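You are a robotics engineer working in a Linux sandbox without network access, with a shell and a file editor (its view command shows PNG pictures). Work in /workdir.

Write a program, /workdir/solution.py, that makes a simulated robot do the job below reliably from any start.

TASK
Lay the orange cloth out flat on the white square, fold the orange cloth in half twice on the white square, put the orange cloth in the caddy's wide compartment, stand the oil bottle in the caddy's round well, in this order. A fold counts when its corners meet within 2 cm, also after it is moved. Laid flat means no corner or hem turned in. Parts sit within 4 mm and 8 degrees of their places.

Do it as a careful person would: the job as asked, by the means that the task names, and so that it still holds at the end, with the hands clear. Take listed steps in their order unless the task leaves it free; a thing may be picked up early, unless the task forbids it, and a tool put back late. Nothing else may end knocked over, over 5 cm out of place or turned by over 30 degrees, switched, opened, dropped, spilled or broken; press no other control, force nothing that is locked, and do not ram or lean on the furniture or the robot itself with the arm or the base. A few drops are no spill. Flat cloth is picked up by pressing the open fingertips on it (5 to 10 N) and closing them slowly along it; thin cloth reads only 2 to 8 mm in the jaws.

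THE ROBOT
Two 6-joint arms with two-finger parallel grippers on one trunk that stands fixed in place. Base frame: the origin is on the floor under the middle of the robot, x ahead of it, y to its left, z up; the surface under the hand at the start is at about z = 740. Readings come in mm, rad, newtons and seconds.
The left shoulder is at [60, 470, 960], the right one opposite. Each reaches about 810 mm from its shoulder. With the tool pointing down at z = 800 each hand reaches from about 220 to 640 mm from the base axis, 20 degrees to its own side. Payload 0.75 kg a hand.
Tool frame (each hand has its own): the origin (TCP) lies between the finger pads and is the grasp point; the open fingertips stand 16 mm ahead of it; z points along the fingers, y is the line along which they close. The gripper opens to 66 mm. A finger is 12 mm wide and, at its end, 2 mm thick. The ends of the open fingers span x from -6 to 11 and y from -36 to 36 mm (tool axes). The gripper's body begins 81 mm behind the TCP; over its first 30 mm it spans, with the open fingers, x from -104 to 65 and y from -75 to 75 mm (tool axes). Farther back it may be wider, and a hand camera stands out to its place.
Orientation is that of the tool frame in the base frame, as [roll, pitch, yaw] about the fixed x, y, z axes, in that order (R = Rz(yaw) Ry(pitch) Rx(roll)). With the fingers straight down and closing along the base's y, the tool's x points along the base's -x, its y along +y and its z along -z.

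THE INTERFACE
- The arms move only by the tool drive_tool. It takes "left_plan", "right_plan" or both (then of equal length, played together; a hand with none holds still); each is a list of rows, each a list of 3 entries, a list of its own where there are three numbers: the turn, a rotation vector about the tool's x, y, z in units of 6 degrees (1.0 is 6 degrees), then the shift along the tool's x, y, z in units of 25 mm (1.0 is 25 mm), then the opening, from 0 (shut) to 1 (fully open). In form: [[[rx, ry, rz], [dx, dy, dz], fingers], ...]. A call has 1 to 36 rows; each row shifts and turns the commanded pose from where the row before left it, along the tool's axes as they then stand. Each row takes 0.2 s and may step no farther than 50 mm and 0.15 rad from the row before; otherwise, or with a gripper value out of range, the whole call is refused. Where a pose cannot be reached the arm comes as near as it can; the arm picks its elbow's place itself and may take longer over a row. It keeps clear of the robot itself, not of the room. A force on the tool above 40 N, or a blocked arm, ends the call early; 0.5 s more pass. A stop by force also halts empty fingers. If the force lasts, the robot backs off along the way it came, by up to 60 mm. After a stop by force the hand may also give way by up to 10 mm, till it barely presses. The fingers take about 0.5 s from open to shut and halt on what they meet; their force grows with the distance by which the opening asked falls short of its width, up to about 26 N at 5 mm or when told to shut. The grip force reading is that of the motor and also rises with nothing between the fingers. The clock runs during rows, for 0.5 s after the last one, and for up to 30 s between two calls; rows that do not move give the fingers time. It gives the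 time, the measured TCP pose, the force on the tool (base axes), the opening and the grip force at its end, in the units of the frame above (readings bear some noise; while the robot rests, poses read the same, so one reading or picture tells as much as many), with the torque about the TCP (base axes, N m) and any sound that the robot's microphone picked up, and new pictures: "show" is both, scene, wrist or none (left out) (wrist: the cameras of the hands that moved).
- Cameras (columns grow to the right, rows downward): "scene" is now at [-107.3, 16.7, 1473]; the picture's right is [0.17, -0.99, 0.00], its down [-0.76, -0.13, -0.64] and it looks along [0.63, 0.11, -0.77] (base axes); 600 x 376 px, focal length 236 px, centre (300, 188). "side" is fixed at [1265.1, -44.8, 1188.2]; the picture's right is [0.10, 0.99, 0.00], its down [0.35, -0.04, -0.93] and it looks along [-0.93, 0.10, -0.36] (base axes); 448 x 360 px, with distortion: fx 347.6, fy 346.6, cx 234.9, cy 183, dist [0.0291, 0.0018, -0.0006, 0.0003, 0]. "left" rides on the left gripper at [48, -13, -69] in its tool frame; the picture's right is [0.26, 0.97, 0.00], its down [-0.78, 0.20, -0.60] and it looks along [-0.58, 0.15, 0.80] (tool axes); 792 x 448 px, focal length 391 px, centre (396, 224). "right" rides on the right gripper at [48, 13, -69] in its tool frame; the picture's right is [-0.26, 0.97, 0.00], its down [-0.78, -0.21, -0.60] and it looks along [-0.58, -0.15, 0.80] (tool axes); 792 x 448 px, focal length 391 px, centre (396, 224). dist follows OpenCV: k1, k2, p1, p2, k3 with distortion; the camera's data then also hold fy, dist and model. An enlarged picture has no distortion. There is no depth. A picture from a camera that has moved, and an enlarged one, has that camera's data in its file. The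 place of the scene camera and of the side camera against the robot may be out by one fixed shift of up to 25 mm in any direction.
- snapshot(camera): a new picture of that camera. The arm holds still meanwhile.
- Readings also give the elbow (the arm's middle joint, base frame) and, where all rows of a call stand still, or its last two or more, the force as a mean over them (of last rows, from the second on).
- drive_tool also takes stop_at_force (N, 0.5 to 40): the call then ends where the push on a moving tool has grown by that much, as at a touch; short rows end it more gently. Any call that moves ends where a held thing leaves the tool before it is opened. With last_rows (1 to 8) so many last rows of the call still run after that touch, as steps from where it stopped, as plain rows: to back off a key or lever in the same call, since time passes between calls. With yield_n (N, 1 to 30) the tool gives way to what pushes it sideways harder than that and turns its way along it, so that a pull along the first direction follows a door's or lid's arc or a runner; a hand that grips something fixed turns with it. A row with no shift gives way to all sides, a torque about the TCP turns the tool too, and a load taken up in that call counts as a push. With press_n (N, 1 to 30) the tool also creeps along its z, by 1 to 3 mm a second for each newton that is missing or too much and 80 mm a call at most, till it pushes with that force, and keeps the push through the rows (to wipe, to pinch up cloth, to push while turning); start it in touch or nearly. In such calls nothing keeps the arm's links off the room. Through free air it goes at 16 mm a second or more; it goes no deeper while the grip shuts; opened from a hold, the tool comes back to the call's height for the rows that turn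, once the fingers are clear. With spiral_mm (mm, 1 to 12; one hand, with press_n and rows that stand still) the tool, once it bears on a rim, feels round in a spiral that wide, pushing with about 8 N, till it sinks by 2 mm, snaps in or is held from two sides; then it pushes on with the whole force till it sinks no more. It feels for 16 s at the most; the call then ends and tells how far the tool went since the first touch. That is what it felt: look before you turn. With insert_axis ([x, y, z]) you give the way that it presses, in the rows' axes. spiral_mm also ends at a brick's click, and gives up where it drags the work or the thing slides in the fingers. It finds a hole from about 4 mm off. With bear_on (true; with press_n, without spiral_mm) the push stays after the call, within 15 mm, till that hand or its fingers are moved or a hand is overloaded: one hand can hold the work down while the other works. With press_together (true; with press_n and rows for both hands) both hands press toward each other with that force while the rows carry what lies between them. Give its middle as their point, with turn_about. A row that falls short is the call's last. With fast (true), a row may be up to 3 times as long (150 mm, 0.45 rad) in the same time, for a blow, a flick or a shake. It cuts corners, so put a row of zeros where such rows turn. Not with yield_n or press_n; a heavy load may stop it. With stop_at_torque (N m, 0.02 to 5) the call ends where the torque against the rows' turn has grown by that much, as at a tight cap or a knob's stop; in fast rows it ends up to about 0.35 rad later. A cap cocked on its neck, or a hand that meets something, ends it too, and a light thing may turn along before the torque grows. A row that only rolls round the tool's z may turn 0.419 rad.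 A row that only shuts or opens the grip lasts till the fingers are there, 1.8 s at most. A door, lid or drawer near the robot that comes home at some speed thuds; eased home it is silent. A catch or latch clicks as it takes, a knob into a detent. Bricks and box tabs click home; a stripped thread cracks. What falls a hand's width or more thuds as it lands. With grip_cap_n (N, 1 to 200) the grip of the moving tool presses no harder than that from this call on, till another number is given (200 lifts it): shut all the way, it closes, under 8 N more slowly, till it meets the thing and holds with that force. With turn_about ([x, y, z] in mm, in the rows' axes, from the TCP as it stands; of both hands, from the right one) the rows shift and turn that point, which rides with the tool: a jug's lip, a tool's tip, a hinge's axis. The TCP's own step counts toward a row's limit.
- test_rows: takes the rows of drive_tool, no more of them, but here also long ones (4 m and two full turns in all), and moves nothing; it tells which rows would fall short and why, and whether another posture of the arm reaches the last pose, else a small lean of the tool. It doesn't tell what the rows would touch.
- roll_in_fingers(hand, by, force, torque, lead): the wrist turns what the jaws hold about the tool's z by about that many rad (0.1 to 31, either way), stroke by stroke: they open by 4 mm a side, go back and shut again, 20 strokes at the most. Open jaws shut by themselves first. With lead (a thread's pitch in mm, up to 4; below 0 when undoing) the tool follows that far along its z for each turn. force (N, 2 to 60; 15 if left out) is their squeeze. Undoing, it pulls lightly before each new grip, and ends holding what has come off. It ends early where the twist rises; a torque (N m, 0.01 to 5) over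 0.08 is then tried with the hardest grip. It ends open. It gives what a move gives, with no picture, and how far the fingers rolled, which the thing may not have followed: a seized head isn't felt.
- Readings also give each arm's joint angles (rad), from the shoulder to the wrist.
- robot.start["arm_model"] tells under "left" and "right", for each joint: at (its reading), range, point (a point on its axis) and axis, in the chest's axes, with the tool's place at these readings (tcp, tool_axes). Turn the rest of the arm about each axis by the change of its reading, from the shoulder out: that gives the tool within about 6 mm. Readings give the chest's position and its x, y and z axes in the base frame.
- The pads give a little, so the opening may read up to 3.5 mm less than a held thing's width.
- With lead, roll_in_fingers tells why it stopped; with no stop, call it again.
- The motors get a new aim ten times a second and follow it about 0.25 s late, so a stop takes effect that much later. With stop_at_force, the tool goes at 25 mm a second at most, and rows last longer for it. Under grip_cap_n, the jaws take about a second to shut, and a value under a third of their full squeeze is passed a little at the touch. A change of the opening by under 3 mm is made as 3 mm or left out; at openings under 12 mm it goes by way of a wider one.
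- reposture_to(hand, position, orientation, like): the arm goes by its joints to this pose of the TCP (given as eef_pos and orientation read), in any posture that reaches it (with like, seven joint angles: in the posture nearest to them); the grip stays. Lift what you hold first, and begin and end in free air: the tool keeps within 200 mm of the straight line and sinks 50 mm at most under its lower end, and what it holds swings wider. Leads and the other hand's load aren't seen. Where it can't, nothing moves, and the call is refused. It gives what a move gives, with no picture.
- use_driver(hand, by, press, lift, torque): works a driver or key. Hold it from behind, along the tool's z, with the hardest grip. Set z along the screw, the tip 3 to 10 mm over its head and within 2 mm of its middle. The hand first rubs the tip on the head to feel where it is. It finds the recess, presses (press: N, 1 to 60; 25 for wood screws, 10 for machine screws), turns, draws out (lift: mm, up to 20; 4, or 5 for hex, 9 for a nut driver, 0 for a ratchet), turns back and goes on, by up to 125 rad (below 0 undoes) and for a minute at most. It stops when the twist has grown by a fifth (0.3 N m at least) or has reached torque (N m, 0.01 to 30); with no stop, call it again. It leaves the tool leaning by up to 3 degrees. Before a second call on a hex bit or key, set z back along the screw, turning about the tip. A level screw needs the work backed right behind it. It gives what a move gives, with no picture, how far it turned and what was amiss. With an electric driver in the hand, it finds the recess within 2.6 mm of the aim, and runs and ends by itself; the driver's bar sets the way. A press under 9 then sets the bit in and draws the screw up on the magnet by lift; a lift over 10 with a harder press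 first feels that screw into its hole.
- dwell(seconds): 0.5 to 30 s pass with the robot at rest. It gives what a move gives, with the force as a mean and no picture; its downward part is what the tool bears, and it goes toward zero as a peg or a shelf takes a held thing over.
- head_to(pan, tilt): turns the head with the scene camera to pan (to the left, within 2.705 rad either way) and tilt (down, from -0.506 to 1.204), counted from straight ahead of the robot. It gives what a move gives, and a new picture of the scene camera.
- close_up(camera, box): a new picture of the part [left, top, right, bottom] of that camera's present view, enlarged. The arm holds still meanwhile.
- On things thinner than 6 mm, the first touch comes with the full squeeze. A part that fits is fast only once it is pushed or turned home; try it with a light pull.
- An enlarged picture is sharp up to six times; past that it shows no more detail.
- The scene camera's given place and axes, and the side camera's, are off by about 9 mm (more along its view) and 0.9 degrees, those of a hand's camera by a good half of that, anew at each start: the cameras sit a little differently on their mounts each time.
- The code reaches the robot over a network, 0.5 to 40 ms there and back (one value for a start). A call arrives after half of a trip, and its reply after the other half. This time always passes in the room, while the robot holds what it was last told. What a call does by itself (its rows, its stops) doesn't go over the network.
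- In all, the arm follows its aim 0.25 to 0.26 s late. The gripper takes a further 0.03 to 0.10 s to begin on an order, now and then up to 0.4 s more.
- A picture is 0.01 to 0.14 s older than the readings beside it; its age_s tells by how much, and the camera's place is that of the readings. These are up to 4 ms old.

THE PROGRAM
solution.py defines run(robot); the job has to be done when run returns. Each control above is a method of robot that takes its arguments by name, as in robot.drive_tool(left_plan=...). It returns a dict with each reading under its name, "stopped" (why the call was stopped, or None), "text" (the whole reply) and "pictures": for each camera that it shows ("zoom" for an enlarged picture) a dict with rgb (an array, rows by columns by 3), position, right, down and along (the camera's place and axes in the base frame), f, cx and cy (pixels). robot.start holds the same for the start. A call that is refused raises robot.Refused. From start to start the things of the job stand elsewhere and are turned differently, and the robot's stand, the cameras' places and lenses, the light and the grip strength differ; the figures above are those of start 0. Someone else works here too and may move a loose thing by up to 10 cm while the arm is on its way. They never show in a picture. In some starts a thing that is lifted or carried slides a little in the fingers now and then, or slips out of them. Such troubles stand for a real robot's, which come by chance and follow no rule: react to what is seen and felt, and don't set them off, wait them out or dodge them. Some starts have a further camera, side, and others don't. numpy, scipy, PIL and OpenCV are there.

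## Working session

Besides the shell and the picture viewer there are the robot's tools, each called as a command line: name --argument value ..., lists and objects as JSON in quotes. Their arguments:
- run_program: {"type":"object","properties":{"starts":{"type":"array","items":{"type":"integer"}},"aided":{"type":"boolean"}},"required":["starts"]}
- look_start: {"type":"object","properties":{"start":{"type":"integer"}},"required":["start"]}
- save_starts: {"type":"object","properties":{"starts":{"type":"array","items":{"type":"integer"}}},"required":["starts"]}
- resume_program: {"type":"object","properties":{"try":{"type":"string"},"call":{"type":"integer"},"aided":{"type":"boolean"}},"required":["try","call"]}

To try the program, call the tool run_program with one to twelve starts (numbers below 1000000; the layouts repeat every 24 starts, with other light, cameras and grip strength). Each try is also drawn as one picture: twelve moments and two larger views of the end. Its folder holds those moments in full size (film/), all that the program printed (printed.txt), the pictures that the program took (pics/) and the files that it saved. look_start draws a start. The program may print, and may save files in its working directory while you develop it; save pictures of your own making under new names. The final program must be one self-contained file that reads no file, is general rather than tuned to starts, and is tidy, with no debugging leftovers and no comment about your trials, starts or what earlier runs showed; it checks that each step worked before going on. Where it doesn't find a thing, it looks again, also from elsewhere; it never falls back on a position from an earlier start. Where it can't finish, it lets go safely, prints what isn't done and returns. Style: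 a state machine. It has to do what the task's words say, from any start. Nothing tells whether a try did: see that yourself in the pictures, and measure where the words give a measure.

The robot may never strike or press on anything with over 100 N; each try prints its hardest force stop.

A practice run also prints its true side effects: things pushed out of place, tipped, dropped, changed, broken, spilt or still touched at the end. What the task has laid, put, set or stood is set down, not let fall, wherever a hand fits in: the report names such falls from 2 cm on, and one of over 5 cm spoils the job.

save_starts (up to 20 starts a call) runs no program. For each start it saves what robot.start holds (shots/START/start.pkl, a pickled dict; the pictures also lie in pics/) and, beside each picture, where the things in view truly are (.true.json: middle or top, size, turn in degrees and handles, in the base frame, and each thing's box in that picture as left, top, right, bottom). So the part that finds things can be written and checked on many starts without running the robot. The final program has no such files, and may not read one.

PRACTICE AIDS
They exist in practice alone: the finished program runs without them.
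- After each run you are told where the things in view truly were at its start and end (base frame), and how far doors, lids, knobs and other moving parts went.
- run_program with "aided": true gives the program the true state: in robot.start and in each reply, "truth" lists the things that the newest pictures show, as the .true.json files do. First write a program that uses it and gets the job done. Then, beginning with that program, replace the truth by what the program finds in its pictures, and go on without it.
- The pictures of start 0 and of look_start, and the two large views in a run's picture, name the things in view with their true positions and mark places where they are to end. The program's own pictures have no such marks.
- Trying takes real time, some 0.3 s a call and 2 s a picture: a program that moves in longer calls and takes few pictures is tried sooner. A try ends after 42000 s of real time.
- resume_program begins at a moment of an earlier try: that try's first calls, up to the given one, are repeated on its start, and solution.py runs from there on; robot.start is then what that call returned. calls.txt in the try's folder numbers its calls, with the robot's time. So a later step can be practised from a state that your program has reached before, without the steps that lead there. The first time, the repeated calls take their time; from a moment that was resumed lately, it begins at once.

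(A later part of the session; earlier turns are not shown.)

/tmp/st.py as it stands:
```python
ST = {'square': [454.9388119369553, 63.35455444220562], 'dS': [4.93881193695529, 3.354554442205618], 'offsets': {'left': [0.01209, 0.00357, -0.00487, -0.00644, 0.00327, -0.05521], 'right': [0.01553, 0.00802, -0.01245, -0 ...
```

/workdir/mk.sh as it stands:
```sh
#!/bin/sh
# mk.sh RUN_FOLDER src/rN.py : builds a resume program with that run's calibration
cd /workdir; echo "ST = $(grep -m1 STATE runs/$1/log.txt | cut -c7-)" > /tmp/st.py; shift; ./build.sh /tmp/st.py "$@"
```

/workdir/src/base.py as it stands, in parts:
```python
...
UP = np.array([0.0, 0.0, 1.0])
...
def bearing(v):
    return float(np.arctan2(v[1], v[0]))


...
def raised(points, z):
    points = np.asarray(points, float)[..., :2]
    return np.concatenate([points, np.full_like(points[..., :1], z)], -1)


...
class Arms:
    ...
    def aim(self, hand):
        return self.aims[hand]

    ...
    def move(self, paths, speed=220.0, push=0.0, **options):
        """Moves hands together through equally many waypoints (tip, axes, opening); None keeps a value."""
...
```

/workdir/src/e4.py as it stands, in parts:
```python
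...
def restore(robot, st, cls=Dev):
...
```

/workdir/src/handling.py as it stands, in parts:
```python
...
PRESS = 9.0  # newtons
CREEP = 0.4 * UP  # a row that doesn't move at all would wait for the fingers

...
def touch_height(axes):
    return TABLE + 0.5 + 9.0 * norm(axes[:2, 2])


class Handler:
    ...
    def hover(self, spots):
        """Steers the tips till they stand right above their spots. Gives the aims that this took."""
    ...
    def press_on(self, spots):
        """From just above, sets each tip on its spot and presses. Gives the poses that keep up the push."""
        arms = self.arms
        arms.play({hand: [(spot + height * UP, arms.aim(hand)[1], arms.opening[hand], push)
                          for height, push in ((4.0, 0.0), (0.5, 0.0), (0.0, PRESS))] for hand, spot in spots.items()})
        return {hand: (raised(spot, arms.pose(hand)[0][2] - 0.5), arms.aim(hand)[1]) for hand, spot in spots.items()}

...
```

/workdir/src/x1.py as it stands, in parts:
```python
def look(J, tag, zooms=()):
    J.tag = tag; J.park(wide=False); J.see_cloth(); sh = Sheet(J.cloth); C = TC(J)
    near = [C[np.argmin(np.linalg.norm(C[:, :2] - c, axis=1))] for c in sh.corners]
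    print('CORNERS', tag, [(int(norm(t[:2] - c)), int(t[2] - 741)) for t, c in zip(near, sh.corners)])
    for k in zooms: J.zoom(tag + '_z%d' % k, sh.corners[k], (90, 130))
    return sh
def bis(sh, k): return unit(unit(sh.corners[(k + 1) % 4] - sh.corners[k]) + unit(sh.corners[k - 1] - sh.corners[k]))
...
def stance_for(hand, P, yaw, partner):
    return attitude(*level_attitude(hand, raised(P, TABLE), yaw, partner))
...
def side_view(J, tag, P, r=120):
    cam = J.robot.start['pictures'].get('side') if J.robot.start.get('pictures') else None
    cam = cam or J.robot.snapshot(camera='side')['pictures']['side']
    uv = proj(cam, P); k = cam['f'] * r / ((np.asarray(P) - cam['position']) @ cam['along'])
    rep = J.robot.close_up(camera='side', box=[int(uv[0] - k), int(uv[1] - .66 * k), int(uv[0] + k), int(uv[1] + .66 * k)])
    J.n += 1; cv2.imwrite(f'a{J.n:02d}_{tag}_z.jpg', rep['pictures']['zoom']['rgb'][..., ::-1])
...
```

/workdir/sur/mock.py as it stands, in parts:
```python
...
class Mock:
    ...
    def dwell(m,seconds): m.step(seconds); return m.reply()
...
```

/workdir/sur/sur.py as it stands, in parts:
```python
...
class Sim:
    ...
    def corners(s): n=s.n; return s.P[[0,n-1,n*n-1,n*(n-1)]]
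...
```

```bash
cd /workdir && cat src/cloth.py src/job_look.py src/job_flat.py src/grip.py
```

```text
# ---------------------------------------------------------------- the cloth's outline

class Outline:
    """The cloth's silhouette on the table, counter-clockwise in steps of 2 mm, with its tips."""

    STEP = 2.0

    def __init__(self, points):
        if np.sum(cross2(points, np.roll(points, -1, 0))) < 0:
            points = points[::-1]
        closed = np.vstack([points, points[:1]])
        run = np.concatenate([[0], np.cumsum(np.linalg.norm(np.diff(closed, axis=0), axis=1))])
        marks = np.arange(0, run[-1], self.STEP)
        self.points = np.column_stack([np.interp(marks, run, closed[:, k]) for k in (0, 1)])
        self.contour = self.points.astype(np.float32)
        moments = cv2.moments(self.contour)
        self.area = moments["m00"]
        self.middle = np.array([moments["m10"], moments["m01"]]) / max(self.area, 1.0)
        self.tips = self.find_tips()

    def depth(self, point):
        """How far inside the outline a point lies."""
        return cv2.pointPolygonTest(self.contour, (float(point[0]), float(point[1])), True)

    def edge_from(self, index, way):
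        """A point on the edge that leaves this place, the edge's direction and how far it runs straight."""
        ahead = self.points[(index + way * np.arange(min(170, len(self.points) // 2))) % len(self.points)]
        run = 10
        while run < len(ahead) - 1:
            chord = unit(ahead[run + 1] - ahead[2])
            if np.abs(cross2(ahead[2:run + 1] - ahead[2], chord)).max() > 2.5 + 0.02 * run:
                break
            run += 1
        part = ahead[3:int(np.clip(0.7 * run, 10, 25))]
        direction = np.linalg.svd(part - part.mean(0))[2][0]
        return part.mean(0), direction * np.sign(direction @ (part[-1] - part[0])), run * self.STEP

    def find_tips(self):
        if len(self.points) < 60:
            return []
        before, after = self.points - np.roll(self.points, 8, 0), np.roll(self.points, -8, 0) - self.points
        bend = np.arctan2(cross2(before, after), np.sum(before * after, 1))
        bend = ndimage.gaussian_filter1d(bend, 1.0, mode="wrap")
        tips = []
        for index in np.flatnonzero((bend == ndimage.maximum_filter1d(bend, 13, mode="wrap")) & (bend > 0.4)):
            (p, a, run_a), (q, b, run_b) = self.edge_from(index, 1), self.edge_from(index, -1)
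            angle = np.arctan2(cross2(a, b), a @ b) % (2 * np.pi)
            place = self.points[index]
            if 0.3 < angle < 2.6:
                meeting = p + a * cross2(q - p, b) / cross2(a, b)
                place = place + (meeting - place) * min(1.0, 4.0 / (norm(meeting - place) + 1e-9))
                tips.append(Tip(place, turned(a, angle / 2), angle, (run_a, run_b), norm(meeting - self.points[index])))
        return tips

    def farthest(self, scores):
        """The tip at the point with the highest score, or a blunt stand-in for one."""
        place = self.points[np.argmax(scores)]
        near = [tip for tip in self.tips if norm(tip.place - place) < 14]
        return max(near, key=lambda tip: tip.cornerness) if near else Tip(place, unit(self.middle - place))


class Sheet:
    """An outline taken as four-sided. Corners run near right, far right, far left, near left."""

    def __init__(self, outline):
        points = outline.points
        box = cv2.boxPoints(cv2.minAreaRect(outline.contour))
        yaw = wrapped(bearing(box[1] - box[0]), np.pi / 2)
        scores = [points @ heading(yaw + (k - 1.5) * np.pi / 2) for k in range(4)]
        self.tips = [outline.farthest(score) for score in scores]
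        ends = [int(np.argmax(score)) for score in scores]
        lines, self.waviness = [], []
        for first, last in zip(ends, ends[1:] + ends[:1]):
            side = np.roll(points, -first, 0)[:max((last - first) % len(points), 6)]
            side = side[len(side) // 6:-(len(side) // 6)].astype(np.float32)
            direction, point = cv2.fitLine(side, cv2.DIST_HUBER, 2, 0.01, 0.01).reshape(2, 2).astype(float)
            lines.append((point, direction))
            self.waviness.append(float(np.abs(cross2(side - point, direction)).max()))
        self.corners = np.array([p + a * cross2(q - p, b) / cross2(a, b) if abs(cross2(a, b)) > 0.5 else points[end]
                                 for (p, a), (q, b), end in zip(lines, lines[-1:] + lines[:-1], ends)])
        edges = np.roll(self.corners, -1, 0) - self.corners
        self.sides = np.linalg.norm(edges, axis=1)
        self.gaps = np.array([max(0.0, -outline.depth(corner)) for corner in self.corners])
        self.middle = self.corners.mean(0)
        self.fill = outline.area / max(cv2.contourArea(self.corners.astype(np.float32)), 1.0)
        self.yaw = bearing(edges[0] - edges[2] + turned(edges[1] - edges[3], -np.pi / 2))


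class Tip:
    """A convex bend of the outline."""

    def __init__(self, place, inward, angle=2.4, runs=(0, 0), bluntness=10.0):
        self.place, self.inward, self.angle, self.runs = place, inward, angle, runs
        # Where a fold crosses a hem the outline is obtuse, so a sharper tip is likely one of the cloth's corners.
        self.cornerness = float(np.interp(np.degrees(angle), [20, 45, 80, 96, 110], [0.5, 0.75, 1.0, 1.0, 0.05])
                                * np.interp(min(runs), [20, 45], [0.6, 1.0])
                                * np.interp(bluntness * np.sin(angle / 2), [3, 10], [1.0, 0.5]))


def orange_outline(view, square, z=TABLE + 1.5, left_limit=SQUARE / 2 + 28):
    """The largest orange patch on the table to the right of the caddy, or None."""
    rgb = cv2.GaussianBlur(view.rgb, (0, 0), 0.7)
    pixels = np.stack(np.indices(rgb.shape[:2])[::-1], -1)
    offset = view.on_plane(pixels, z) - square
    table = (offset[..., 0] > -TABLE_FRONT - 12) & (offset[..., 0] < 380) & (offset[..., 1] > -TABLE_RIGHT - 5) & (offset[..., 1] < left_limit)
    logs = np.log(rgb + 6)
    red, yellow, light = logs[..., 0] - logs[..., 1], logs[..., 0] - logs[..., 2], logs[..., 0]
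    from_square = np.abs(offset).max(-1) - SQUARE / 2
    bare = table & (from_square > 10) & view.clear_of_stand(pixels)
    if bare.sum() < 500:
        return None
    bare &= np.abs(yellow - np.percentile(yellow[bare], 35)) < 0.12
    red, yellow, light = (value - np.median(value[bare]) for value in (red, yellow, light))
    orange = np.maximum(red / 0.075, yellow / 0.26)
    core = table & (orange > 1.3) & (light > -0.3)
    if core.sum() < 100:
        return None
    shadow = np.interp(-light, [0.15, 0.5, 1.0], [0.0, 1.8, 4.0])
    level = np.median(orange[core])
    mask = table & (orange > np.where(from_square < -2, 0.12 * level - 0.3 + 0.5 * shadow, min(1.0, 0.38 * level) + shadow))
    mask = cv2.morphologyEx(mask.astype(np.uint8), cv2.MORPH_CLOSE, np.ones((3, 3)))
    labels, count = ndimage.label(cv2.morphologyEx(mask, cv2.MORPH_OPEN, np.ones((2, 2)), anchor=(0, 0)))
    if not count:
        return None
    patch = labels == 1 + np.argmax(np.bincount(labels[core], minlength=count + 1)[1:])
    patch = (ndimage.binary_dilation(patch, iterations=2) & (mask > 0)).astype(np.uint8)
    patch = cv2.morphologyEx(patch, cv2.MORPH_CLOSE, cv2.getStructuringElement(cv2.MORPH_ELLIPSE, (13, 13)))
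    contour = max(cv2.findContours(patch, cv2.RETR_EXTERNAL, cv2.CHAIN_APPROX_NONE)[0], key=len)
    points = view.on_plane(ndimage.gaussian_filter1d(contour[:, 0].astype(float), 1.0, axis=0, mode="wrap"), z)
    if len(points) < 60:
        return None
    outline = Outline(points)
    return outline if outline.area > 0.08 * CLOTH ** 2 else None


# ---------------------------------------------------------------- the job

class Job:
    """A state machine: each state is a method that acts, checks the outcome and gives the next state, or None."""

    STEPS = ("lay the cloth flat on the square", "fold it in half twice", "put it in the caddy", "stand the bottle in the well")
    HEAD_POSES = ((0.0, 0.85), (-0.25, 0.95), (0.25, 0.75))

    def __init__(self, robot):
        self.robot = robot
        self.arms = Arms(robot)
        self.eyes = Eyes(robot, self.arms)
        self.handler = Handler(self.arms)
        self.done = [False] * len(self.STEPS)
        self.spent = collections.Counter()
        self.random = np.random.default_rng(0)
        self.square, self.view, self.cloth = None, None, None
        self.well, self.caddy_yaw, self.grip = None, 0.0, None
        self.just_held, self.tail, self.corner_index = [], None, 0

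    def spend(self, what, most):
        self.spent[what] += 1
        return self.spent[what] <= most

    # ------------------------------------------------------------ moving about and looking

    def park(self, hands=HANDS, wide=True):
        """Lifts the hands and takes them to the sides, out of the scene camera's way."""
        paths = {}
        for hand in hands:
            tip, axes = self.arms.aim(hand)
            place = np.array([340.0, 470.0 * SIDE[hand], 1010.0])
            if not wide:
                place = np.array([np.clip(tip[0], 330.0, 520.0), self.square[1] + 250.0 * SIDE[hand], 900.0])
                place[1] = SIDE[hand] * max(SIDE[hand] * place[1], 230.0)
            if norm(tip - place) > 30:
                paths[hand] = [(raised(tip, max(tip[2], 840.0)), axes), (place, attitude(-0.3 * SIDE[hand]), 36.0)]
        if paths:
            self.arms.move(paths, speed=240)

    def step_aside(self):
        """Takes the left hand out of the view of the caddy and the bottle."""
        tip, axes = self.arms.aim("left")
        place = np.array([290.0, 610.0, 1030.0])
        if norm(tip - place) > 30:
            self.arms.move({"left": [(raised(tip, max(tip[2], 930.0)), axes), (place, attitude(0.5))]}, speed=240)

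    def find_square(self):
        """Finds the white square, and from the hands' pictures of it how the arms and cameras truly sit."""
        self.park()
        self.eyes.turn_head(*self.HEAD_POSES[self.spent["square"]])
        middle = rough_square(self.eyes.scene(raised(rectangle(np.array([520.0, 20.0]), (680, 800)), TABLE)))
        if middle is not None:
            scene = self.eyes.scene(raised(rectangle(middle, SQUARE + 130), TABLE))
            self.square = self.eyes.calibrate(middle, scene, self.shots_around(middle))
        if self.square is not None:
            return self.take_tip
        return self.find_square if self.spend("square", len(self.HEAD_POSES) - 1) else None

    def shots_around(self, middle):
        shots = {hand: [] for hand in HANDS}
        for around, distance, height in ((1.6, 370, 260), (2.4, 270, 330), (1.4, 250, 280), (1.8, 220, 180)):
            paths = {}
            for hand in HANDS:
                tip = raised(middle + distance * heading(SIDE[hand] * around), TABLE + height + 20 * self.spent["square"])
                tip[0] = np.clip(tip[0], 290.0, 560.0)
                toward = middle - tip[:2]
                paths[hand] = [(tip, attitude(bearing(toward), np.arctan2(norm(toward), height) - 0.42), FULL_OPEN)]
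            self.arms.move(paths, speed=240)
            self.arms.rest(HANDS, show="wrist")
            for hand in HANDS:
                shots[hand].append(self.eyes.raw_wrist(hand))
        return shots

    def see_cloth(self):
        zone = rectangle(self.square + [0, -170], (680, 820))
        outline = orange_outline(self.eyes.scene(raised(zone, TABLE)), self.square)
        if outline is not None:
            low, high = outline.points.min(0), outline.points.max(0)
            zone = rectangle((low + high) / 2, np.maximum(high - low + 70, (200, 460)))
            self.view = self.eyes.scene(raised(zone, TABLE))
            outline = orange_outline(self.view, self.square) or outline
        self.cloth = outline
        return outline

    def look_elsewhere(self, state):
        return state if self.spend('look', 1) else None

    def see_caddy(self):
        """Finds the well and the caddy's heading; a well that is hidden keeps its last place."""
        view = self.eyes.scene(raised(rectangle(self.square + [20, 420], (520, 560)), CADDY_TOP))
        well = find_well(view, self.square + [100, 330], 140)
        if well is not None:
            self.well, self.caddy_yaw = well, caddy_yaw(view, well)
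        return view

    def on_table(self, pinch):
        offset = pinch.middle - self.square
        return bool(pinch.stance) and offset[0] > 14 - TABLE_FRONT and offset[1] > 14 - TABLE_RIGHT

    # ------------------------------------------------------------ states that lay the cloth flat

    def survey(self):
        """Looks at the free cloth and picks the next step from how open it lies."""
        self.done = [False] * len(self.STEPS)
        self.park(wide=False)
        cloth = self.see_cloth()
        if cloth is None:
            return self.look_elsewhere(self.survey)
        if self.lies_flat(slack=1.0) and self.lies_on_square():
            self.done[0] = True
            return self.fold_once
        if self.lies_flat(slack=1.6) and self.spend("tug", 2):
            return self.tug
        if cloth.area > 0.58 * CLOTH ** 2 and self.spent["hem"] < (5 if cloth.area > 0.85 * CLOTH ** 2 else 2):
            return self.take_hem
        return self.take_tip

    def lies_flat(self, slack):
        """Whether the outline is a full square. Handling leaves creases, so each new laying earns some slack."""
        sheet, slack = Sheet(self.cloth), slack + 0.2 * max(self.spent["lay"] - 2, 0)
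        return (self.cloth.area > (1.01 - 0.035 * slack) * CLOTH ** 2 and sheet.fill > 1 - 0.015 * slack
                and sheet.gaps.max() < 10 + 10 * slack and max(sheet.waviness) < 9 * slack)

    def lies_on_square(self):
        return np.abs(self.cloth.points - self.square).max() < SQUARE / 2 + 1 and abs(Sheet(self.cloth).yaw) < 0.2

    def flat_place(self):
        """Where the open cloth is best laid: on the square, as near to the hands' common reach as that allows."""
        return self.square + np.clip([470.0, 0.0] - self.square, [-22, -18], [22, 18])

    def tug(self):
        """Two fingertips near the leading corners slide the open cloth to its place and pull it straight."""
        sheet, place = Sheet(self.cloth), self.flat_place()
        ahead = 1.0 if place[0] > sheet.middle[0] else -1.0
        strokes = {}
        for hand, index in zip(HANDS, (2, 1) if ahead > 0 else (3, 0)):
            inset = np.array([ahead * 32.0, SIDE[hand] * 18.0])
            goal = place + np.array([ahead * np.mean(sheet.sides[::2]), SIDE[hand] * (max(sheet.sides[2 - int(ahead)], CLOTH) + 4)]) / 2
            strokes[hand] = (sheet.corners[index] - turned(inset, sheet.yaw), goal - inset)
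        return self.survey if self.handler.drag(strokes) else self.take_hem

    def take_tip(self):
        """The right hand takes the likeliest corner and draws the cloth out by it."""
        self.park()
        cloth = self.see_cloth()
        if cloth is None:
            return self.look_elsewhere(self.take_tip)
        tips = [(tip.cornerness * self.random.uniform(0.7, 1.0) + norm(tip.place - cloth.middle) / 400, tip) for tip in cloth.tips]
        if self.tail is not None:
            tips.append((2.5, cloth.farthest(-np.linalg.norm(cloth.points - self.tail, axis=1))))
        elif cloth.area < 0.3 * CLOTH ** 2 and self.spend("heap", 1):
            tips.append((2.5, cloth.farthest(cloth.points @ heading(1.8))))
        tips += [(0.0, Tip(point, unit(cloth.middle - point))) for point in cloth.points[::20]]
        choices = []
        for value, tip in tips:
            pinch = Pinch.at_tip("right", tip, opening=30.0 + 8.0 * min(self.spent["miss"], 2))
            if self.on_table(pinch):
                again = any(norm(tip.place - spot) < 50 for spot in self.just_held)
                choices.append((value - 0.5 * pinch.tilt - pinch.askew - 1.2 * again, pinch))
        self.tail, self.just_held, self.spent["hem"] = None, [], 0
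        if not choices:
            return None
        pinch = max(choices, key=lambda choice: choice[0])[1]
        start = np.array([max(335.0, self.square[0] - 225), min(self.square[1] + 160, 175.0)])
        if self.handler.pinch([pinch]) and self.handler.lay_kite(start, start + 540 * heading(-1.36)):
            self.spent["miss"] = 0
            return self.take_tail
        self.spent["miss"] += 1
        return self.drop_anchor(None)

    def drop_anchor(self, better_tip):
        self.tail, self.just_held = better_tip, [self.arms.pose("right")[0][:2]]
        self.handler.let_go(list(self.handler.held) or ["right"])
        return self.take_tip

    def take_tail(self):
        """The left hand takes the hem near the far end; stretched between the hands, the cloth hangs as a triangle."""
        cloth = self.see_cloth()
        if cloth is None:
            return self.drop_anchor(None)
        anchor = self.arms.pose("right")[0][:2]
        reaches = np.linalg.norm(cloth.points - anchor, axis=1)
        index = int(np.argmax(reaches))
        tail, choices = cloth.points[index], []
        for way in (1, -1):
            steps = int(np.clip(cloth.edge_from(index, way)[2] - 26, 46, 80) / Outline.STEP)
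            before, spot, after = cloth.points[(index + way * steps + np.array([-9, 0, 9])) % len(reaches)]
            pinch = Pinch.along_hem("left", spot, way * (after - before), turned(after - before, np.pi / 2), 9.0, 36.0)
            spread = abs(cross2(unit(spot - tail), unit(anchor - tail)))
            if self.on_table(pinch) and spread > 0.4:
                choices.append((min(spread, 0.75) + steps / 100 - 0.2 * pinch.tilt, pinch))
        if not choices or reaches.max() < 365 - 15 * min(self.spent["short"], 3):
            self.spent["short"] += 1
            return self.drop_anchor(tail)
        if not self.handler.pinch([max(choices, key=lambda choice: choice[0])[1]]):
            self.handler.let_go(["left"])
            self.park(["left"])
            return self.take_tail if self.spend("tail", 3) else self.drop_anchor(tail)
        span = norm(self.arms.pose("left")[0][:2] - anchor) + 5
        start = np.array([max(275.0, self.square[0] - 275), min(self.square[1] + 140, 175.0) - span / 2])
        if not self.handler.lay(start, start + [335, 0], 240.0, span):
            self.handler.let_go(HANDS)
            return self.survey
        self.handler.let_go(["left"])
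        return self.take_apex

    def take_apex(self):
        """The triangle's apex is a neighbour of the held corner; by these two the cloth hangs open."""
        self.park(["left"], wide=False)
        cloth = self.see_cloth()
        if cloth is None or not self.handler.holds("right"):
            return self.drop_anchor(None)
        anchor = self.arms.pose("right")[0][:2]
        apex = cloth.farthest(cloth.points @ heading(np.pi + 0.25))
        pinch = Pinch.at_tip("left", apex, anchor)
        if not (self.on_table(pinch) and 240 < norm(apex.place - anchor) < 330):
            return self.drop_anchor(apex.place)
        if not self.handler.pinch([pinch]):
            self.handler.let_go(["left"])
            return self.take_apex if self.spend("apex", 3) else self.drop_anchor(apex.place)
        return self.lay_open

    def take_hem(self):
        """Both hands take two neighbouring corners of the roughly spread cloth, the far ones if they will do."""
        sheet, choices = Sheet(self.cloth), []
        for pair in ((0, 1), (1, 2), (2, 3), (3, 0)):
            left, right = sorted((sheet.tips[k] for k in pair), key=lambda tip: -tip.place[1])
            line = left.place - right.place
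            pinches = [Pinch.at_tip("left", left, right.place), Pinch.at_tip("right", right, left.place)]
            clean = left.cornerness + right.cornerness
            if (all(map(self.on_table, pinches)) and 235 < norm(line) < 335 and unit(line)[1] > 0.3
                    and (clean > 1.2 or self.cloth.area > 0.78 * CLOTH ** 2)):
                again = sum(norm(tip.place - spot) < 60 for tip in (left, right) for spot in self.just_held)
                value = 0.5 * clean - 0.4 * again - sum(0.3 * p.tilt + p.askew for p in pinches) + unit(line)[1]
                choices.append((value - sum(sheet.gaps[k] for k in pair) / 100 + self.random.uniform(0, 0.15), pinches))
        if not choices:
            return self.take_tip
        self.spent["hem"] += 1
        if not self.handler.pinch(max(choices, key=lambda choice: choice[0])[1]):
            self.handler.let_go(HANDS)
            return self.survey
        return self.lay_open

    def lay_open(self):
        """Hung by two corners, the cloth falls open; it is laid toward the robot so that the free hem trails."""
        span = norm(self.arms.pose("left")[0] - self.arms.pose("right")[0])
        y = self.flat_place()[1]
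        end = np.array([max(np.clip(self.square[0] - 155, 287.0, 315.0), self.square[0] - TABLE_FRONT + 35), y])
        self.handler.lay(np.array([end[0] + 375, y]), end, 288.0, span + np.clip(276 - span, 3, 16))
        self.just_held = [self.arms.pose(hand)[0][:2] for hand in HANDS]
        self.handler.let_go(HANDS)
        self.spent["lay"] += 1
        self.spent["tug"] = 0
        return self.survey


class BottleGrip:
    """Where the bottle's foot is in the tool frame, and how the hand's camera corrects the well's place."""

    def __init__(self, offset, tilt, well_error):
        self.offset, self.tilt, self.well_error = offset, tilt, well_error

    def foot(self, tip, axes):
        return tip + axes @ self.offset

    def pose(self, foot, lean):
        axes = attitude(radial("left", foot), self.tilt + lean)
        return foot - axes @ self.offset, axes
```

```bash
cd /workdir && cat src/job_fold.py src/x1.py src/e4.py src/exp_common.py src/r13.py src/r20.py; cat sl.sh zs.sh ms.sh
```

```text
    # ------------------------------------------------------------ states that fold the cloth and put it away

    def fold_once(self):
        """Lifted by the middles of its side hems, the cloth hangs in half; it is laid down so, spine first."""
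        corners = Sheet(self.cloth).corners
        pinches = []
        for hand, near, far in (("left", 3, 2), ("right", 0, 1)):
            middle = (corners[near] + corners[far]) / 2
            pinches.append(Pinch.along_hem(hand, middle, corners[far] - corners[near], self.cloth.middle - middle, 11.0, 38.0, True))
        if not all(map(self.on_table, pinches)):
            return self.take_hem
        if not self.handler.pinch(pinches):
            self.handler.let_go(HANDS)
            return self.survey
        end = np.array([max(self.square[0] - 174, 345.0),
                        self.square[1] + np.clip(45 * self.far_side() - self.square[1], -28, 28)])
        span = norm(self.arms.pose("left")[0] - self.arms.pose("right")[0])
        self.handler.lay(end + [230, 0], end, 132.0, span + 2, ease=4.0)
        self.handler.let_go(HANDS, sweep=(-22.0, 0.0))
        return self.check_half

    def far_side(self):
        """1 if the left hand is to take the folded strip's far edge, -1 if the right one."""
        return 1.0 if self.square[1] > -30 else -1.0

    def check_half(self):
        self.park(wide=False)
        if self.see_cloth() is None:
            return self.survey
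        sides = Sheet(self.cloth).sides
        if min(sides[1], sides[3]) < CLOTH - 40 or not 120 < np.mean(sides[::2]) < 175:
            return self.survey
        return self.fold_twice

    def fold_twice(self):
        """The same with the strip. The hands stand one behind the other, the near one leaning well back."""
        sheet, side = Sheet(self.cloth), self.far_side()
        far_hand, near_hand = HANDS[::int(side)]
        near, far = (sheet.corners[[0, 3]].mean(0), sheet.corners[[1, 2]].mean(0))
        along = unit(far - near)
        across = turned(along, np.pi / 2)
        near, far = near + 7 * along, far - 11 * along
        for swing in (0.0, 0.1, 0.2, 0.35):
            yaw = bearing(along) - side * swing
            tilt = next((t for t in np.arange(0.0, 0.6, 0.01)
                         if extension(far_hand, raised(far + 6 * along, TABLE), attitude(yaw, t)) < WRIST_REACH - 1), 0.6)
            if tilt < 0.15:
                break
        pinches = [Pinch(far_hand, far - 22 * across, across, 44.0, True, stance=(yaw, tilt), thickness=3.1),
                   Pinch(near_hand, near - 22 * across, across, 44.0, True, stance=(bearing(along) + side * max(swing, 0.2), 0.7))]
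        if not self.handler.pinch(pinches, from_side=130.0):
            self.handler.let_go(HANDS)
            return self.check_half
        end = np.array([max(self.square[0] - 165, 350.0) if side > 0 else self.square[0] + 10,
                        self.square[1] + np.clip(20 - self.square[1], -90, 90)])
        span = norm(self.arms.pose("left")[0] - self.arms.pose("right")[0])
        self.handler.lay(end + [side * 210, 0], end, 130.0, span + 2, ease=0.0, keep_tilts=True)
        self.handler.let_go(HANDS, sweep=(-side * 22.0, 0.0))
        self.corner_index = 2 if side > 0 else 0
        return self.check_quarter

    def check_quarter(self):
        self.park(wide=False)
        if self.see_cloth() is None:
            return self.survey
        sides = Sheet(self.cloth).sides
        if sides.min() < 105 or sides.max() > 195:
            return self.survey
        self.done[1] = True
        return self.take_corners

    def take_corners(self):
        """The left hand takes all four corners of the folded cloth together."""
        sheet = Sheet(self.cloth)
        corner = sheet.tips[self.corner_index].place
        inward = unit(sheet.middle - sheet.corners[self.corner_index])
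        pinch = Pinch("left", corner - 5 * inward, inward, self.stack_opening, thickness=3.3)
        if not (self.on_table(pinch) and self.handler.pinch([pinch])):
            self.handler.let_go(["left"])
            return self.check_quarter
        tip = self.arms.aim("left")[0]
        self.arms.move({"left": [(raised(tip[:2] + 15 * pinch.line, TABLE + 60),)]}, speed=120)
        return self.stow_cloth

    def stow_cloth(self):
        """Hanging by its corners, the folded cloth is laid along a diagonal of the compartment."""
        pinch, tip = self.handler.held["left"], self.arms.aim("left")[0]
        self.arms.move({"left": [(raised(tip[:2] + 45 * pinch.line, TABLE + 235), attitude(pinch.yaw))]}, speed=150)
        self.see_caddy()
        middle = self.well - WELL_TO_COMPARTMENT * heading(self.caddy_yaw)
        way = max((heading(self.caddy_yaw + k * np.pi / 4) for k in (1, 3)), key=lambda way: -way @ pinch.line - 0.1 * way[0])
        axes = attitude(pinch.yaw + wrapped(bearing(-way) - bearing(pinch.line)))
        length = 217.0 - pinch.opening
        end = length - 102.0
        path = [(-190, length + 62), (-140, length + 30), (-100, length + 6), (-62, length - 22), (end - 25, 28), (end, 16)]
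        self.handler.put_down({"left": [(raised(middle + gone * way, TABLE + height), axes) for gone, height in path]}, 140)
        self.handler.let_go(["left"], floor=CADDY_FLOOR)
        return self.check_stowed

    def check_stowed(self):
        self.step_aside()
        self.look_caddy()
        self.done[2] = True
        return self.take_bottle
def look(J, tag, zooms=()):
    J.tag = tag; J.park(wide=False); J.see_cloth(); sh = Sheet(J.cloth); C = TC(J)
    near = [C[np.argmin(np.linalg.norm(C[:, :2] - c, axis=1))] for c in sh.corners]
    print('CORNERS', tag, [(int(norm(t[:2] - c)), int(t[2] - 741)) for t, c in zip(near, sh.corners)])
    for k in zooms: J.zoom(tag + '_z%d' % k, sh.corners[k], (90, 130))
    return sh
def bis(sh, k): return unit(unit(sh.corners[(k + 1) % 4] - sh.corners[k]) + unit(sh.corners[k - 1] - sh.corners[k]))
def iron(J, sh, ks, depth=56.):
    A, H = J.arms, J.handler; ps = []
    for hand, k in ks.items():
        b = bis(sh, k); ps.append(Pinch(hand, sh.corners[k] + (depth - 14) * b, b, 14., True))
    A.move({p.hand: [(p.touch() + 70 * UP, p.axes, 14.), (p.touch() + 30 * UP,), (p.touch() + 12 * UP,)] for p in ps})
    H.press_on({p.hand: p.touch() for p in ps}, 3.5)
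    A.play({p.hand: [(A.aim(p.hand)[0] - raised(p.line, 0) * (w - 14) / 2, p.axes, w) for w in np.linspace(14, 66, 10)[1:].tolist() + [66]] for p in ps})
    A.move({p.hand: [(A.aim(p.hand)[0] + 50 * UP,)] for p in ps}, speed=110)
def updown(J, ps, h=60):
    A, H = J.arms, J.handler
    H.pinch(ps); t = {p.hand: A.pose(p.hand)[0] for p in ps}
    A.move({p.hand: [(t[p.hand] + raised(20 * unit(J.cloth.middle - p.middle), h),)] for p in ps}); J.hang()
    A.move({p.hand: [(t[p.hand] + raised(-5 * unit(J.cloth.middle - p.middle), 6),)] for p in ps}, speed=120)
    H.let_go([p.hand for p in ps])

def stance_for(hand, P, yaw, partner):
    return attitude(*level_attitude(hand, raised(P, TABLE), yaw, partner))
def pin(J, hand, P, partner, depth=7.):
    A, H = J.arms, J.handler; ax = stance_for(hand, P, radial(hand, P), partner); s = raised(P, touch_height(ax))
    A.move({hand: [(s + 70 * UP, ax, 14.), (s + 30 * UP,), (s + 12 * UP,)]}); H.press_on({hand: s}, depth)
def up(J, hands): J.arms.move({h: [(J.arms.aim(h)[0] + 50 * UP,)] for h in hands}, speed=110)
def stroke(J, hand, a, b, partner, depth=3., wait=0, speed=35):
    A, H = J.arms, J.handler; ax = stance_for(hand, max(a, b, key=lambda p: norm(p - SHOULDER[hand][:2])), bearing(b - a) + np.pi / 2, partner); s = raised(a, touch_height(ax))
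    A.move({hand: [(s + 70 * UP, ax, 0.), (s + 30 * UP,), (s + 12 * UP,)]}); H.press_on({hand: s}, depth)
    A.move({hand: [(A.aim(hand)[0] + raised(b - a, 0),)]}, speed=speed)
    if wait: A.last = J.robot.dwell(seconds=wait)
def side_view(J, tag, P, r=120):
    cam = J.robot.start['pictures'].get('side') if J.robot.start.get('pictures') else None
    cam = cam or J.robot.snapshot(camera='side')['pictures']['side']
    uv = proj(cam, P); k = cam['f'] * r / ((np.asarray(P) - cam['position']) @ cam['along'])
    rep = J.robot.close_up(camera='side', box=[int(uv[0] - k), int(uv[1] - .66 * k), int(uv[0] + k), int(uv[1] + .66 * k)])
    J.n += 1; cv2.imwrite(f'a{J.n:02d}_{tag}_z.jpg', rep['pictures']['zoom']['rgb'][..., ::-1])
def rolled(p, angle):
    """lower the outer finger"""
    p.axes = spin(raised(turned(p.line, np.pi / 2), 0) * -angle) @ p.axes
def finish_fold2(J, side=1):
    A, H = J.arms, J.handler
    t = {h: A.aim(h)[0] for h in HANDS}
    A.move({h: [(raised(t[h], TABLE + 40),)] for h in HANDS}); side_view(J, 'lifted', A.pose('left')[0], 90)
    end = np.array([max(J.square[0] - 165, 350.0), J.square[1] + np.clip(20 - J.square[1], -90, 90)])
    span = norm(A.pose("left")[0] - A.pose("right")[0])
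    H.lay(end + [side * 210, 0], end, 130.0, span + 2, ease=0.0, keep_tilts=True)
    H.let_go(HANDS, sweep=(-side * 22.0, 0.0))
    J.tag = 'check_quarter'; J.park(wide=False); J.see_cloth(); J.zoom('quarter_z', Sheet(J.cloth).middle, (200, 230))
def strip(J):
    J.tag = 'check_half'; J.park(wide=False); J.see_cloth(); sh = Sheet(J.cloth)
    near, far = (sh.corners[[0, 3]].mean(0), sh.corners[[1, 2]].mean(0)); along = unit(far - near)
    return sh, near, far, along, turned(along, np.pi / 2)
def pleat2(J, opening=44., depth=(4.5, 4.5), inset=11., rows=6, tilt=None, **opt):
    A, H = J.arms, J.handler
    sh, near, far, along, across = strip(J)
    near, far = near + 7 * along, far - inset * along; yaw = bearing(along)
    tilt = tilt if tilt is not None else next(t for t in np.arange(0.0, 0.6, 0.01) if extension('left', raised(far + 6 * along, TABLE), attitude(yaw, t)) < WRIST_REACH - 1)
    ps = [Pinch('left', far - opening / 2 * across, across, opening, True, stance=(yaw, tilt)), Pinch('right', near - opening / 2 * across, across, opening, True, stance=(yaw + .2, .7))]
    A.move({p.hand: [(p.touch() + [0, SIDE[p.hand] * 130, 80], p.axes, p.opening), (p.touch() + 40 * UP,), (p.touch() + 12 * UP,)] for p in ps})
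    spots = {p.hand: p.touch() for p in ps}
    for p, d in zip(ps, depth): H.held[p.hand] = p
    push = {p.hand: d * raised(-0.5 * heading(radial(p.hand, p.middle)), -1.0) for p, d in zip(ps, depth)}
    A.move({h: [(s + UP,), (s + push[h],)] for h, s in spots.items()}, speed=60)
    side_view(J, 'pressed', A.pose('left')[0], 60)
    A.play({p.hand: [(A.aim(p.hand)[0] - .4 * UP * (k % 2), p.axes, w) for k, w in enumerate((*np.linspace(opening, 13., rows)[1:], 0., 0.), 1)] for p in ps}, **opt)
    side_view(J, 'shut', A.pose('left')[0], 60)
def fan(J, heights=(75., 40., 35.), views=True, opening=32., speed=110):
    A, H = J.arms, J.handler
    sh = strip(J)[0]; C = sh.corners; o = C[3]; v = unit(C[0] - o); u = turned(v, np.pi / 2); half = norm(C[0] - o) / 2
    b = unit(u + v); p = Pinch('left', o - 2 * b, b, opening); H.pinch([p])
    t = A.pose('left')[0][:2]; M = o + half * v
    def at(phi, h, share=1.):
        n = np.sin(phi) * u + np.cos(phi) * v; q = t + 2 * share * n * ((M - t) @ n)
        return raised(q, TABLE + h), attitude(p.yaw - 2 * (np.pi / 4 - phi))
    q = np.pi / 4
    A.move({'left': [at(q, 35., .15), at(q, heights[0], .5), at(q, heights[1])]}, speed=speed)
    if views: side_view(J, 'diag', raised(sh.middle, 760), 190)
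    for a, b2 in ((1., .66), (.66, .33), (.33, 0.)):
        A.move({'left': [at(q * s, np.interp(s, [0, .15, .7, 1], [14., heights[2], heights[2], heights[1]])) for s in np.linspace(a, b2, 4)[1:]]}, speed=speed)
        if views: side_view(J, 'fan%.1f' % b2, raised(sh.middle, 760), 190)
    H.let_go(['left'])
    J.tag = 'check_quarter'; J.park(wide=False); J.see_cloth(); J.zoom('quarter_z', Sheet(J.cloth).middle, (200, 230))
def fold1_keep(J, inset=11., opening=38.):
    A, H = J.arms, J.handler
    J.tag = 'flat'; J.park(wide=False); J.see_cloth(); corners = Sheet(J.cloth).corners; ps = []
    for hand, near, far in (("left", 3, 2), ("right", 0, 1)):
        middle = (corners[near] + corners[far]) / 2
        ps.append(Pinch.along_hem(hand, middle, corners[far] - corners[near], J.cloth.middle - middle, inset, opening, True))
    p = ps[0]
    if p.yaw < 0: p.yaw += np.pi; p.tilt = -p.tilt; p.axes = attitude(p.yaw, p.tilt); p.sign = -p.sign
    H.pinch(ps)
    end = np.array([max(J.square[0] - 174, 345.0), J.square[1] + np.clip(45 - J.square[1], -28, 28)])
    span = norm(A.pose("left")[0] - A.pose("right")[0])
    H.lay(end + [230, 0], end, 132.0, span + 2, ease=4.0)
    target = A.pose('right')[0][:2]
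    H.let_go(['right'], sweep=(-22.0, 0.0)); J.park(['right'], wide=False)
    print('TARGET', target, 'CALL', J.robot.calls)
    return target
def fan2(J, target, heights=(75., 40., 35., 12.), views=True, speed=110, over=0.):
    A, H = J.arms, J.handler
    t = A.pose('left')[0][:2]; v = unit(target - t); u = turned(v, np.pi / 2); M = (t + target) / 2 - 17 * u
    yaw = bearing(A.aim('left')[1][:2, 1]) - np.pi / 2; yaw = wrapped(yaw)
    q = np.pi / 4
    def at(phi, h, share=1.):
        n = np.sin(phi) * u + np.cos(phi) * v; P = t + 2 * share * n * ((M - t) @ n)
        return raised(P, TABLE + h), attitude(yaw - share * (np.pi - 2 * phi))
    A.move({'left': [at(q, 35., .15), at(q, heights[0], .5), at(q, heights[1])]}, speed=speed)
    if views: side_view(J, 'diag', raised(M + 80 * u, 760), 190)
    for a, b2 in ((1., .5), (.5, 0.)):
        A.move({'left': [at(q * s, np.interp(s, [0, .15, .7, 1], [heights[3], heights[2], heights[2], heights[1]])) for s in np.linspace(a, b2, 5)[1:]]}, speed=speed)
        if views: side_view(J, 'fan%.1f' % b2, raised(M + 80 * u, 760), 190)
    H.let_go(['left'], sweep=-22 * u, floor=TABLE + 4)
    J.tag = 'check_quarter'; J.step_aside(); J.see_cloth(); J.zoom('quarter_z', Sheet(J.cloth).middle, (200, 230)); print('CALL', J.robot.calls)
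def carry(J, opening=40., height=75., roll=.18, views=True):
    A, H = J.arms, J.handler
    J.step_aside(); J.see_caddy(); J.tag = 'pre'; J.see_cloth(); sh = Sheet(J.cloth); C = sh.corners
    mid = (C[2] + C[3]) / 2; inward = unit(sh.middle - mid)
    p = Pinch('left', mid - 6 * inward, inward, opening); rolled(p, roll)
    H.pinch([p]); t = A.aim('left')[0]
    M = J.well - WELL_TO_COMPARTMENT * heading(J.caddy_yaw); way = heading(J.caddy_yaw + np.pi / 2); ax = attitude(J.caddy_yaw)
    A.move({'left': [(raised(t[:2] - 25 * inward, TABLE + 40), ax), (raised(M - 190 * way, TABLE + height),)]}, speed=110)
    if views: side_view(J, 'c1', raised(M - 220 * way, 770), 190)
    A.move({'left': [(raised(M - 40 * way, TABLE + height),)]}, speed=110)
    if views: side_view(J, 'c2', raised(M - 80 * way, 770), 190)
    A.move({'left': [(raised(M + 25 * way, TABLE + 45),), (raised(M + 55 * way, TABLE + 18),)]}, speed=110)
    if views: side_view(J, 'c3', raised(M, 770), 190)
    H.let_go(['left'], sweep=18 * way, floor=CADDY_FLOOR)
    J.step_aside(); J.look_caddy()

import inspect
def chain(n=2):
    names = [f.function for f in inspect.stack(0)[2:9] if f.function not in ('move', 'play', 'rest', 'step', 'run', '<dictcomp>', 'wrapped_put')]
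    return '<'.join(names[:n])
class Dev(Job):
    n = 0; tag = ''; stack_opening = 46.; t = None; dS = np.zeros(2)
    def __init__(self, robot):
        super().__init__(robot); A = self.arms; H = self.handler; play = A.play; put = H.put_down
        def logged(tracks, **k):
            ok = play(tracks, **k); who = chain()
            if not who.startswith(('park', 'shots', 'step_aside', 'let_go')) or not ok:
                print(f"  {who:24s}{'' if ok else ' CUT'} t={A.last['time_s']:.1f}" + ''.join(f" | {h[0]} {A.pose(h)[0]} lag{A.miss(h)} F{np.round(A.last[h + '_contact_force']).astype(int)} w{A.width(h)}" for h in tracks))
            return ok
        def wrapped_put(*a, **k):
            self.hang(); return put(*a, **k)
        pinch = H.pinch
        def logged_pinch(ps, **k):
            C = TC(self) if self.t else None
            print('  PINCH', [(p.hand[0], p.middle.round().tolist(), 'yaw %.2f tilt %.2f askew %.2f op %d' % (p.yaw, p.tilt, p.askew, p.opening), C is not None and int(np.linalg.norm(C[:, :2] - (p.middle - p.line * (p.opening / 2 - 2)), axis=1).min())) for p in ps])
            return pinch(ps, **k)
        A.play, H.put_down, H.pinch = logged, wrapped_put, logged_pinch
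    def hang(self):
        A = self.arms; hs = [h for h in HANDS if h in self.handler.held]
        if not hs: return
        P = np.mean([A.pose(h)[0] for h in hs], 0); z = P[2]
        v = self.eyes.scene(np.vstack([raised(rectangle(P, (240, 380)), TABLE), raised(rectangle(P, (60, 380)), z + 30)]))
        self.t = truth(self.robot.seen); self.keep('hang', v, None, self.t)
        if self.t: print('   hand->corners', {h: np.linalg.norm(TC(self) - A.pose(h)[0], axis=1).round().astype(int).tolist() for h in hs})
    def see_cloth(self):
        o = super().see_cloth(); self.t = truth(self.robot.seen)
        self.keep(self.tag, self.view, o, self.t)
        if o is not None and (o.area > .7 * 9e4 or self.tag.startswith('check')):
            s = Sheet(o); print('   sheet sides', s.sides, 'fill %.3f' % s.fill, 'gaps', s.gaps, 'wav', np.array(s.waviness), 'yaw %.2f' % s.yaw, 'mid', s.middle - self.square)
        if self.t and self.tag.startswith('check'): self.spread()
        return o
    def spread(self):
        C = TC(self); print('   SPREAD', self.tag, sorted(int(norm(C[i] - C[j])) for i in range(4) for j in range(i)))
    def look_caddy(self):
        M = self.well - WELL_TO_COMPARTMENT * heading(self.caddy_yaw)
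        v = self.eyes.scene(raised(rectangle(M, (280, 300)), 760)); self.t = truth(self.robot.seen); self.keep('stowed', v, None, self.t); self.spread()
    def keep(self, tag, v, o, t):
        self.n += 1
        print('LOOK', self.n, tag, 'area %.2f' % (o.area / 9e4) if o else None, t and np.array(t['own_corners']).astype(int).tolist(), t and (t['lies_open'], t['top_z']), 'real %d' % (time.time() - T0))
        pickle.dump(dict(rgb=v.rgb.astype(np.uint8), position=v.position, right=v.axes[:, 0], down=v.axes[:, 1], along=v.axes[:, 2], f=v.f, cx=v.centre[0] + .5, cy=v.centre[1] + .5, square=self.square, truth=t, hands={h: (*self.arms.pose(h), self.arms.width(h)) for h in HANDS}, dS=self.dS, well=self.well, caddy_yaw=self.caddy_yaw), open(f'v{self.n:02d}_{tag}.pkl', 'wb'))
        im = np.ascontiguousarray(v.rgb.astype(np.uint8)[..., ::-1])
        if o:
            cv2.polylines(im, [v.project(raised(o.points, 741.5)).round().astype(np.int32)], True, (255, 0, 0), 1)
            for p in o.tips:
                u = v.project(raised(p.place, 741.5)).astype(int); cv2.putText(im, '%d/%.1f' % (np.degrees(p.angle), p.cornerness), tuple(u), 0, .4, (0, 90, 0), 1)
        if t:
            for k, c in enumerate(t['own_corners']):
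                cv2.circle(im, tuple(v.project(np.array(c) + np.r_[self.dS, 0]).astype(int)), 3, (0, 0, 255), -1)
        cv2.imwrite(f'a{self.n:02d}_{tag}.jpg', im)
    def zoom(self, tag, P, r):
        v = self.eyes.scene(raised(rectangle(P, r), TABLE)); self.keep(tag, v, None, self.t)
    def wrist_view(self, tag, hand):
        self.arms.rest([hand], show='wrist'); self.keep(tag, self.eyes.wrist(hand), None, self.t)

class Spy:
    def __init__(self, robot):
        self.r = robot; self.start = robot.start; self.Refused = robot.Refused; self.seen = robot.start; self.calls = 0
    def __getattr__(self, name):
        def call(**k):
            r = getattr(self.r, name)(**k); self.calls += 1
            if name == 'close_up' or r.get('pictures'): self.seen = r
            if r.get('stopped') or 'out of reach' in r['text']: print('  STOP', name, r.get('stopped'), [l for l in r['text'].split('\n') if 'out of reach' in l])
            for l in r['text'].split('\n'):
                if 'sound' in l or 'hear' in l or 'microphone' in l: print('  SOUND', l)
            return r
        return call

def begin(robot, cls=Dev):
    J = cls(Spy(robot)); A = J.arms; state = J.find_square
    while state == J.find_square: state = step(J, state)
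    S = J.square; t = truth(robot.start, 'white square')
    J.dS = S - np.array(t['top'][:2]) if t else np.zeros(2); print('dS', J.dS)
    print('STATE', dict(square=S.tolist(), dS=J.dS.tolist(), offsets={h: A.offsets[h].round(5).tolist() for h in HANDS}, mount={h: J.eyes.mount[h].round(5).tolist() for h in HANDS}, pos=J.eyes.whole.position.tolist(), axes=J.eyes.whole.axes.tolist()))
    J.var = int(round(robot.start['left_eef_pos'][0] * 10))
    return J

def TC(J): return np.array(J.t['own_corners']) + np.r_[J.dS, 0]
def step(J, state):
    J.tag = state.__name__; print('##', J.tag, J.arms.last['time_s'], 'call', J.robot.calls); return state()

def restore(robot, st, cls=Dev):
    J = cls(Spy(robot)); A = J.arms
    J.square, J.dS = np.array(st['square']), np.array(st['dS'])
    for h in HANDS:
        A.offsets[h] = np.array(st['offsets'][h]); J.eyes.mount[h] = np.array(st['mount'][h]); A.aims[h] = A.pose(h)
    J.eyes.whole = View(robot.snapshot(camera='scene')['pictures']['scene']).placed(np.array(st['pos']), np.array(st['axes']))
    J.var = 0
    return J

import time, pickle, builtins
_LOG = open('log.txt', 'w')
def print(*a):
    builtins.print(*a, file=_LOG, flush=True)
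T0 = time.time()
np.set_printoptions(precision=1, suppress=True, linewidth=200)
def log(A, tag):
    s = f"{tag:10s} t={A.last['time_s']:.1f} real={time.time()-T0:.0f}"
    for h in HANDS:
        s += f" | {h[0]} aim{A.aim[h][0]} got{A.read(h)[0]} F{A.force(h)} w{A.width(h)}"
    print(s)
def truth(r, name='orange cloth'):
    for t in r.get('truth') or []:
        if t['name'] == name: return t
def proj(c, P):
    d = np.asarray(P, float) - c['position']
    return np.stack([c['cx'] + c['f'] * (d @ c['right']) / (d @ c['along']), c['cy'] + c['f'] * (d @ c['down']) / (d @ c['along'])], -1)
def zoom(robot, name, cam, P, r):
    uv = proj(cam, P); k = cam['f'] * r / ((np.asarray(P) - cam['position']) @ cam['along'])
    H, W = cam['rgb'].shape[:2]
    rep = robot.close_up(camera=name, box=[int(max(0, uv[0] - k)), int(max(0, uv[1] - k)), int(min(W, uv[0] + k)), int(min(H, uv[1] + k))])
    t = truth(rep)
    if t: print('   cloth', t.get('own_corners'), t.get('lies_open'), t.get('top_z'), {k: v for k, v in t.items() if k not in ('own_corners','lies_open','top_z','name','corners')})
    return rep
class Exp(Dev):
    def check_half(self):
        s = super().check_half()
        if self.cloth is not None:
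            for k in (1, 2): self.zoom('halfcorner', Sheet(self.cloth).corners[k], (90, 130))
        return s
    def check_quarter(self):
        s = super().check_quarter()
        if self.cloth is not None:
            sh = Sheet(self.cloth); self.zoom('quarter', sh.middle, (200, 230)); self.zoom('stack', sh.corners[self.corner_index], (90, 130))
        return s
    def stow_cloth(self):
        self.hang(); return super().stow_cloth()
def run(robot):
    J = begin(robot, Exp); A = J.arms; state = J.survey if getattr(robot, "flat", False) else J.take_tip
    J.stack_opening = [38., 48.][J.var % 2]; print('VAR', J.stack_opening)
    while state and A.last['time_s'] < 270:
        state = step(J, state)
    print('END', state, A.last['time_s'], J.done)
def run(robot):
    J = restore(robot, ST); fan2(J, fold1_keep(J)); carry(J)
#!/bin/sh
cd /workdir; for r in "$@"; do for d in runs/${r}*; do echo "== $d"; grep -v '_z[0-9 ]' $d/log.txt | grep -v "hover\|up<\|sheet\|  lay<\|pinch<log${X:+\\|$X}" | cut -c1-190; tail -3 $d/printed.txt; done; done
#!/bin/sh
cd /workdir; python3 - "$@" <<'P'
from lib import *
import os
ims=[]; W=int(os.environ.get('W',450))
for r in sys.argv[1:]:
  for f in sorted(glob.glob(f'runs/{r}*/a*{os.environ.get("P","_z")}*.jpg')):
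    i=cv2.imread(f); q=min(W/i.shape[1],.66*W/i.shape[0]); i=cv2.resize(i,None,fx=q,fy=q,interpolation=cv2.INTER_AREA); cv2.putText(i,f[5:8]+f[14:].replace('/',' ')[:-4],(2,12),0,.45,(255,0,0),1); ims.append(i)
sheet(ims,min(len(ims),1800//W))
P
#!/bin/sh
# ms.sh RUN START... : one strip per start of the table looks
cd /workdir; r=$1; shift; python3 - $r "$@" <<'P'
import sys,glob,cv2,numpy as np,os
r=sys.argv[1]; ims=[]; C=int(os.environ.get('C',7)); w=1820//C; h=int(w*.66); pat=os.environ.get('P','free held end').split()
for k in sys.argv[2:]:
    fs=[f for f in sorted(glob.glob(f'runs/{r}_start{k}/[aw]*.jpg'),key=lambda f:os.path.basename(f)[1:]) if any('_'+p in os.path.basename(f) for p in pat)]
    for f in fs:
        i=cv2.imread(f); q=min(w/i.shape[1],h/i.shape[0]); i=cv2.resize(i,None,fx=q,fy=q,interpolation=cv2.INTER_AREA); t=np.zeros((h,w,3),np.uint8); t[:min(h,i.shape[0]),:min(w,i.shape[1])]=i[:h,:w]
        cv2.putText(t,k+':'+os.path.basename(f)[1:-4],(2,11),0,.42,(255,0,0),1); ims.append(t)
    while len(ims)%C and not os.environ.get('T'): ims.append(np.zeros((h,w,3),np.uint8))
while len(ims)%C: ims.append(np.zeros((h,w,3),np.uint8))
cv2.imwrite(os.environ.get('O','pics/m.png'),np.vstack([np.hstack(ims[i:i+C]) for i in range(0,len(ims),C)]))
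P
```

```bash
cd /workdir && sed -i 's/^CREEP = 0.4 \* UP/CREEP = 1.4 * UP/' src/handling.py && cat >> src/x1.py <<'E'
def press_flap(J, hand, C, b, partner, wait=0., end=7., start=27., h0=10.):
    A, H = J.arms, J.handler
    ax = stance_for(hand, C, bearing(b) + np.pi / 2, partner); z = touch_height(ax)
    A.move({hand: [(raised(C + start * b, z + 70), ax, 0.), (raised(C + start * b, z + 25),)]})
    s = raised(C + start * b, z + h0 - 7); aim = H.hover({hand: s})[hand]; d = aim - s
    A.move({hand: [(raised(C + (end + 3) * b, z + 5) + d,)]}, speed=30)
    H.press_on({hand: raised(C + end * b, z) + d})
    if wait: A.last = J.robot.dwell(seconds=wait)
    side_view(J, 'pressed', raised(C, 745), 50)
    A.move({hand: [(A.aim(hand)[0] + 50 * UP,)]}, speed=110)
E
cat > src/r21.py <<'E'
def run(robot):
    J = restore(robot, ST); sh = look(J, 'before', (0, 3))
    press_flap(J, 'right', sh.corners[0], bis(sh, 0), None)
    press_flap(J, 'left', sh.corners[3], bis(sh, 3), None)
    sh = look(J, 'after', (0, 3))
    press_flap(J, 'right', sh.corners[0], bis(sh, 0), None, wait=4., end=5.)
    sh = look(J, 'after2', (0, 3))
E
./mk.sh 018_start0 src/x1.py src/r21.py && echo ok
```

```text
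ok
```

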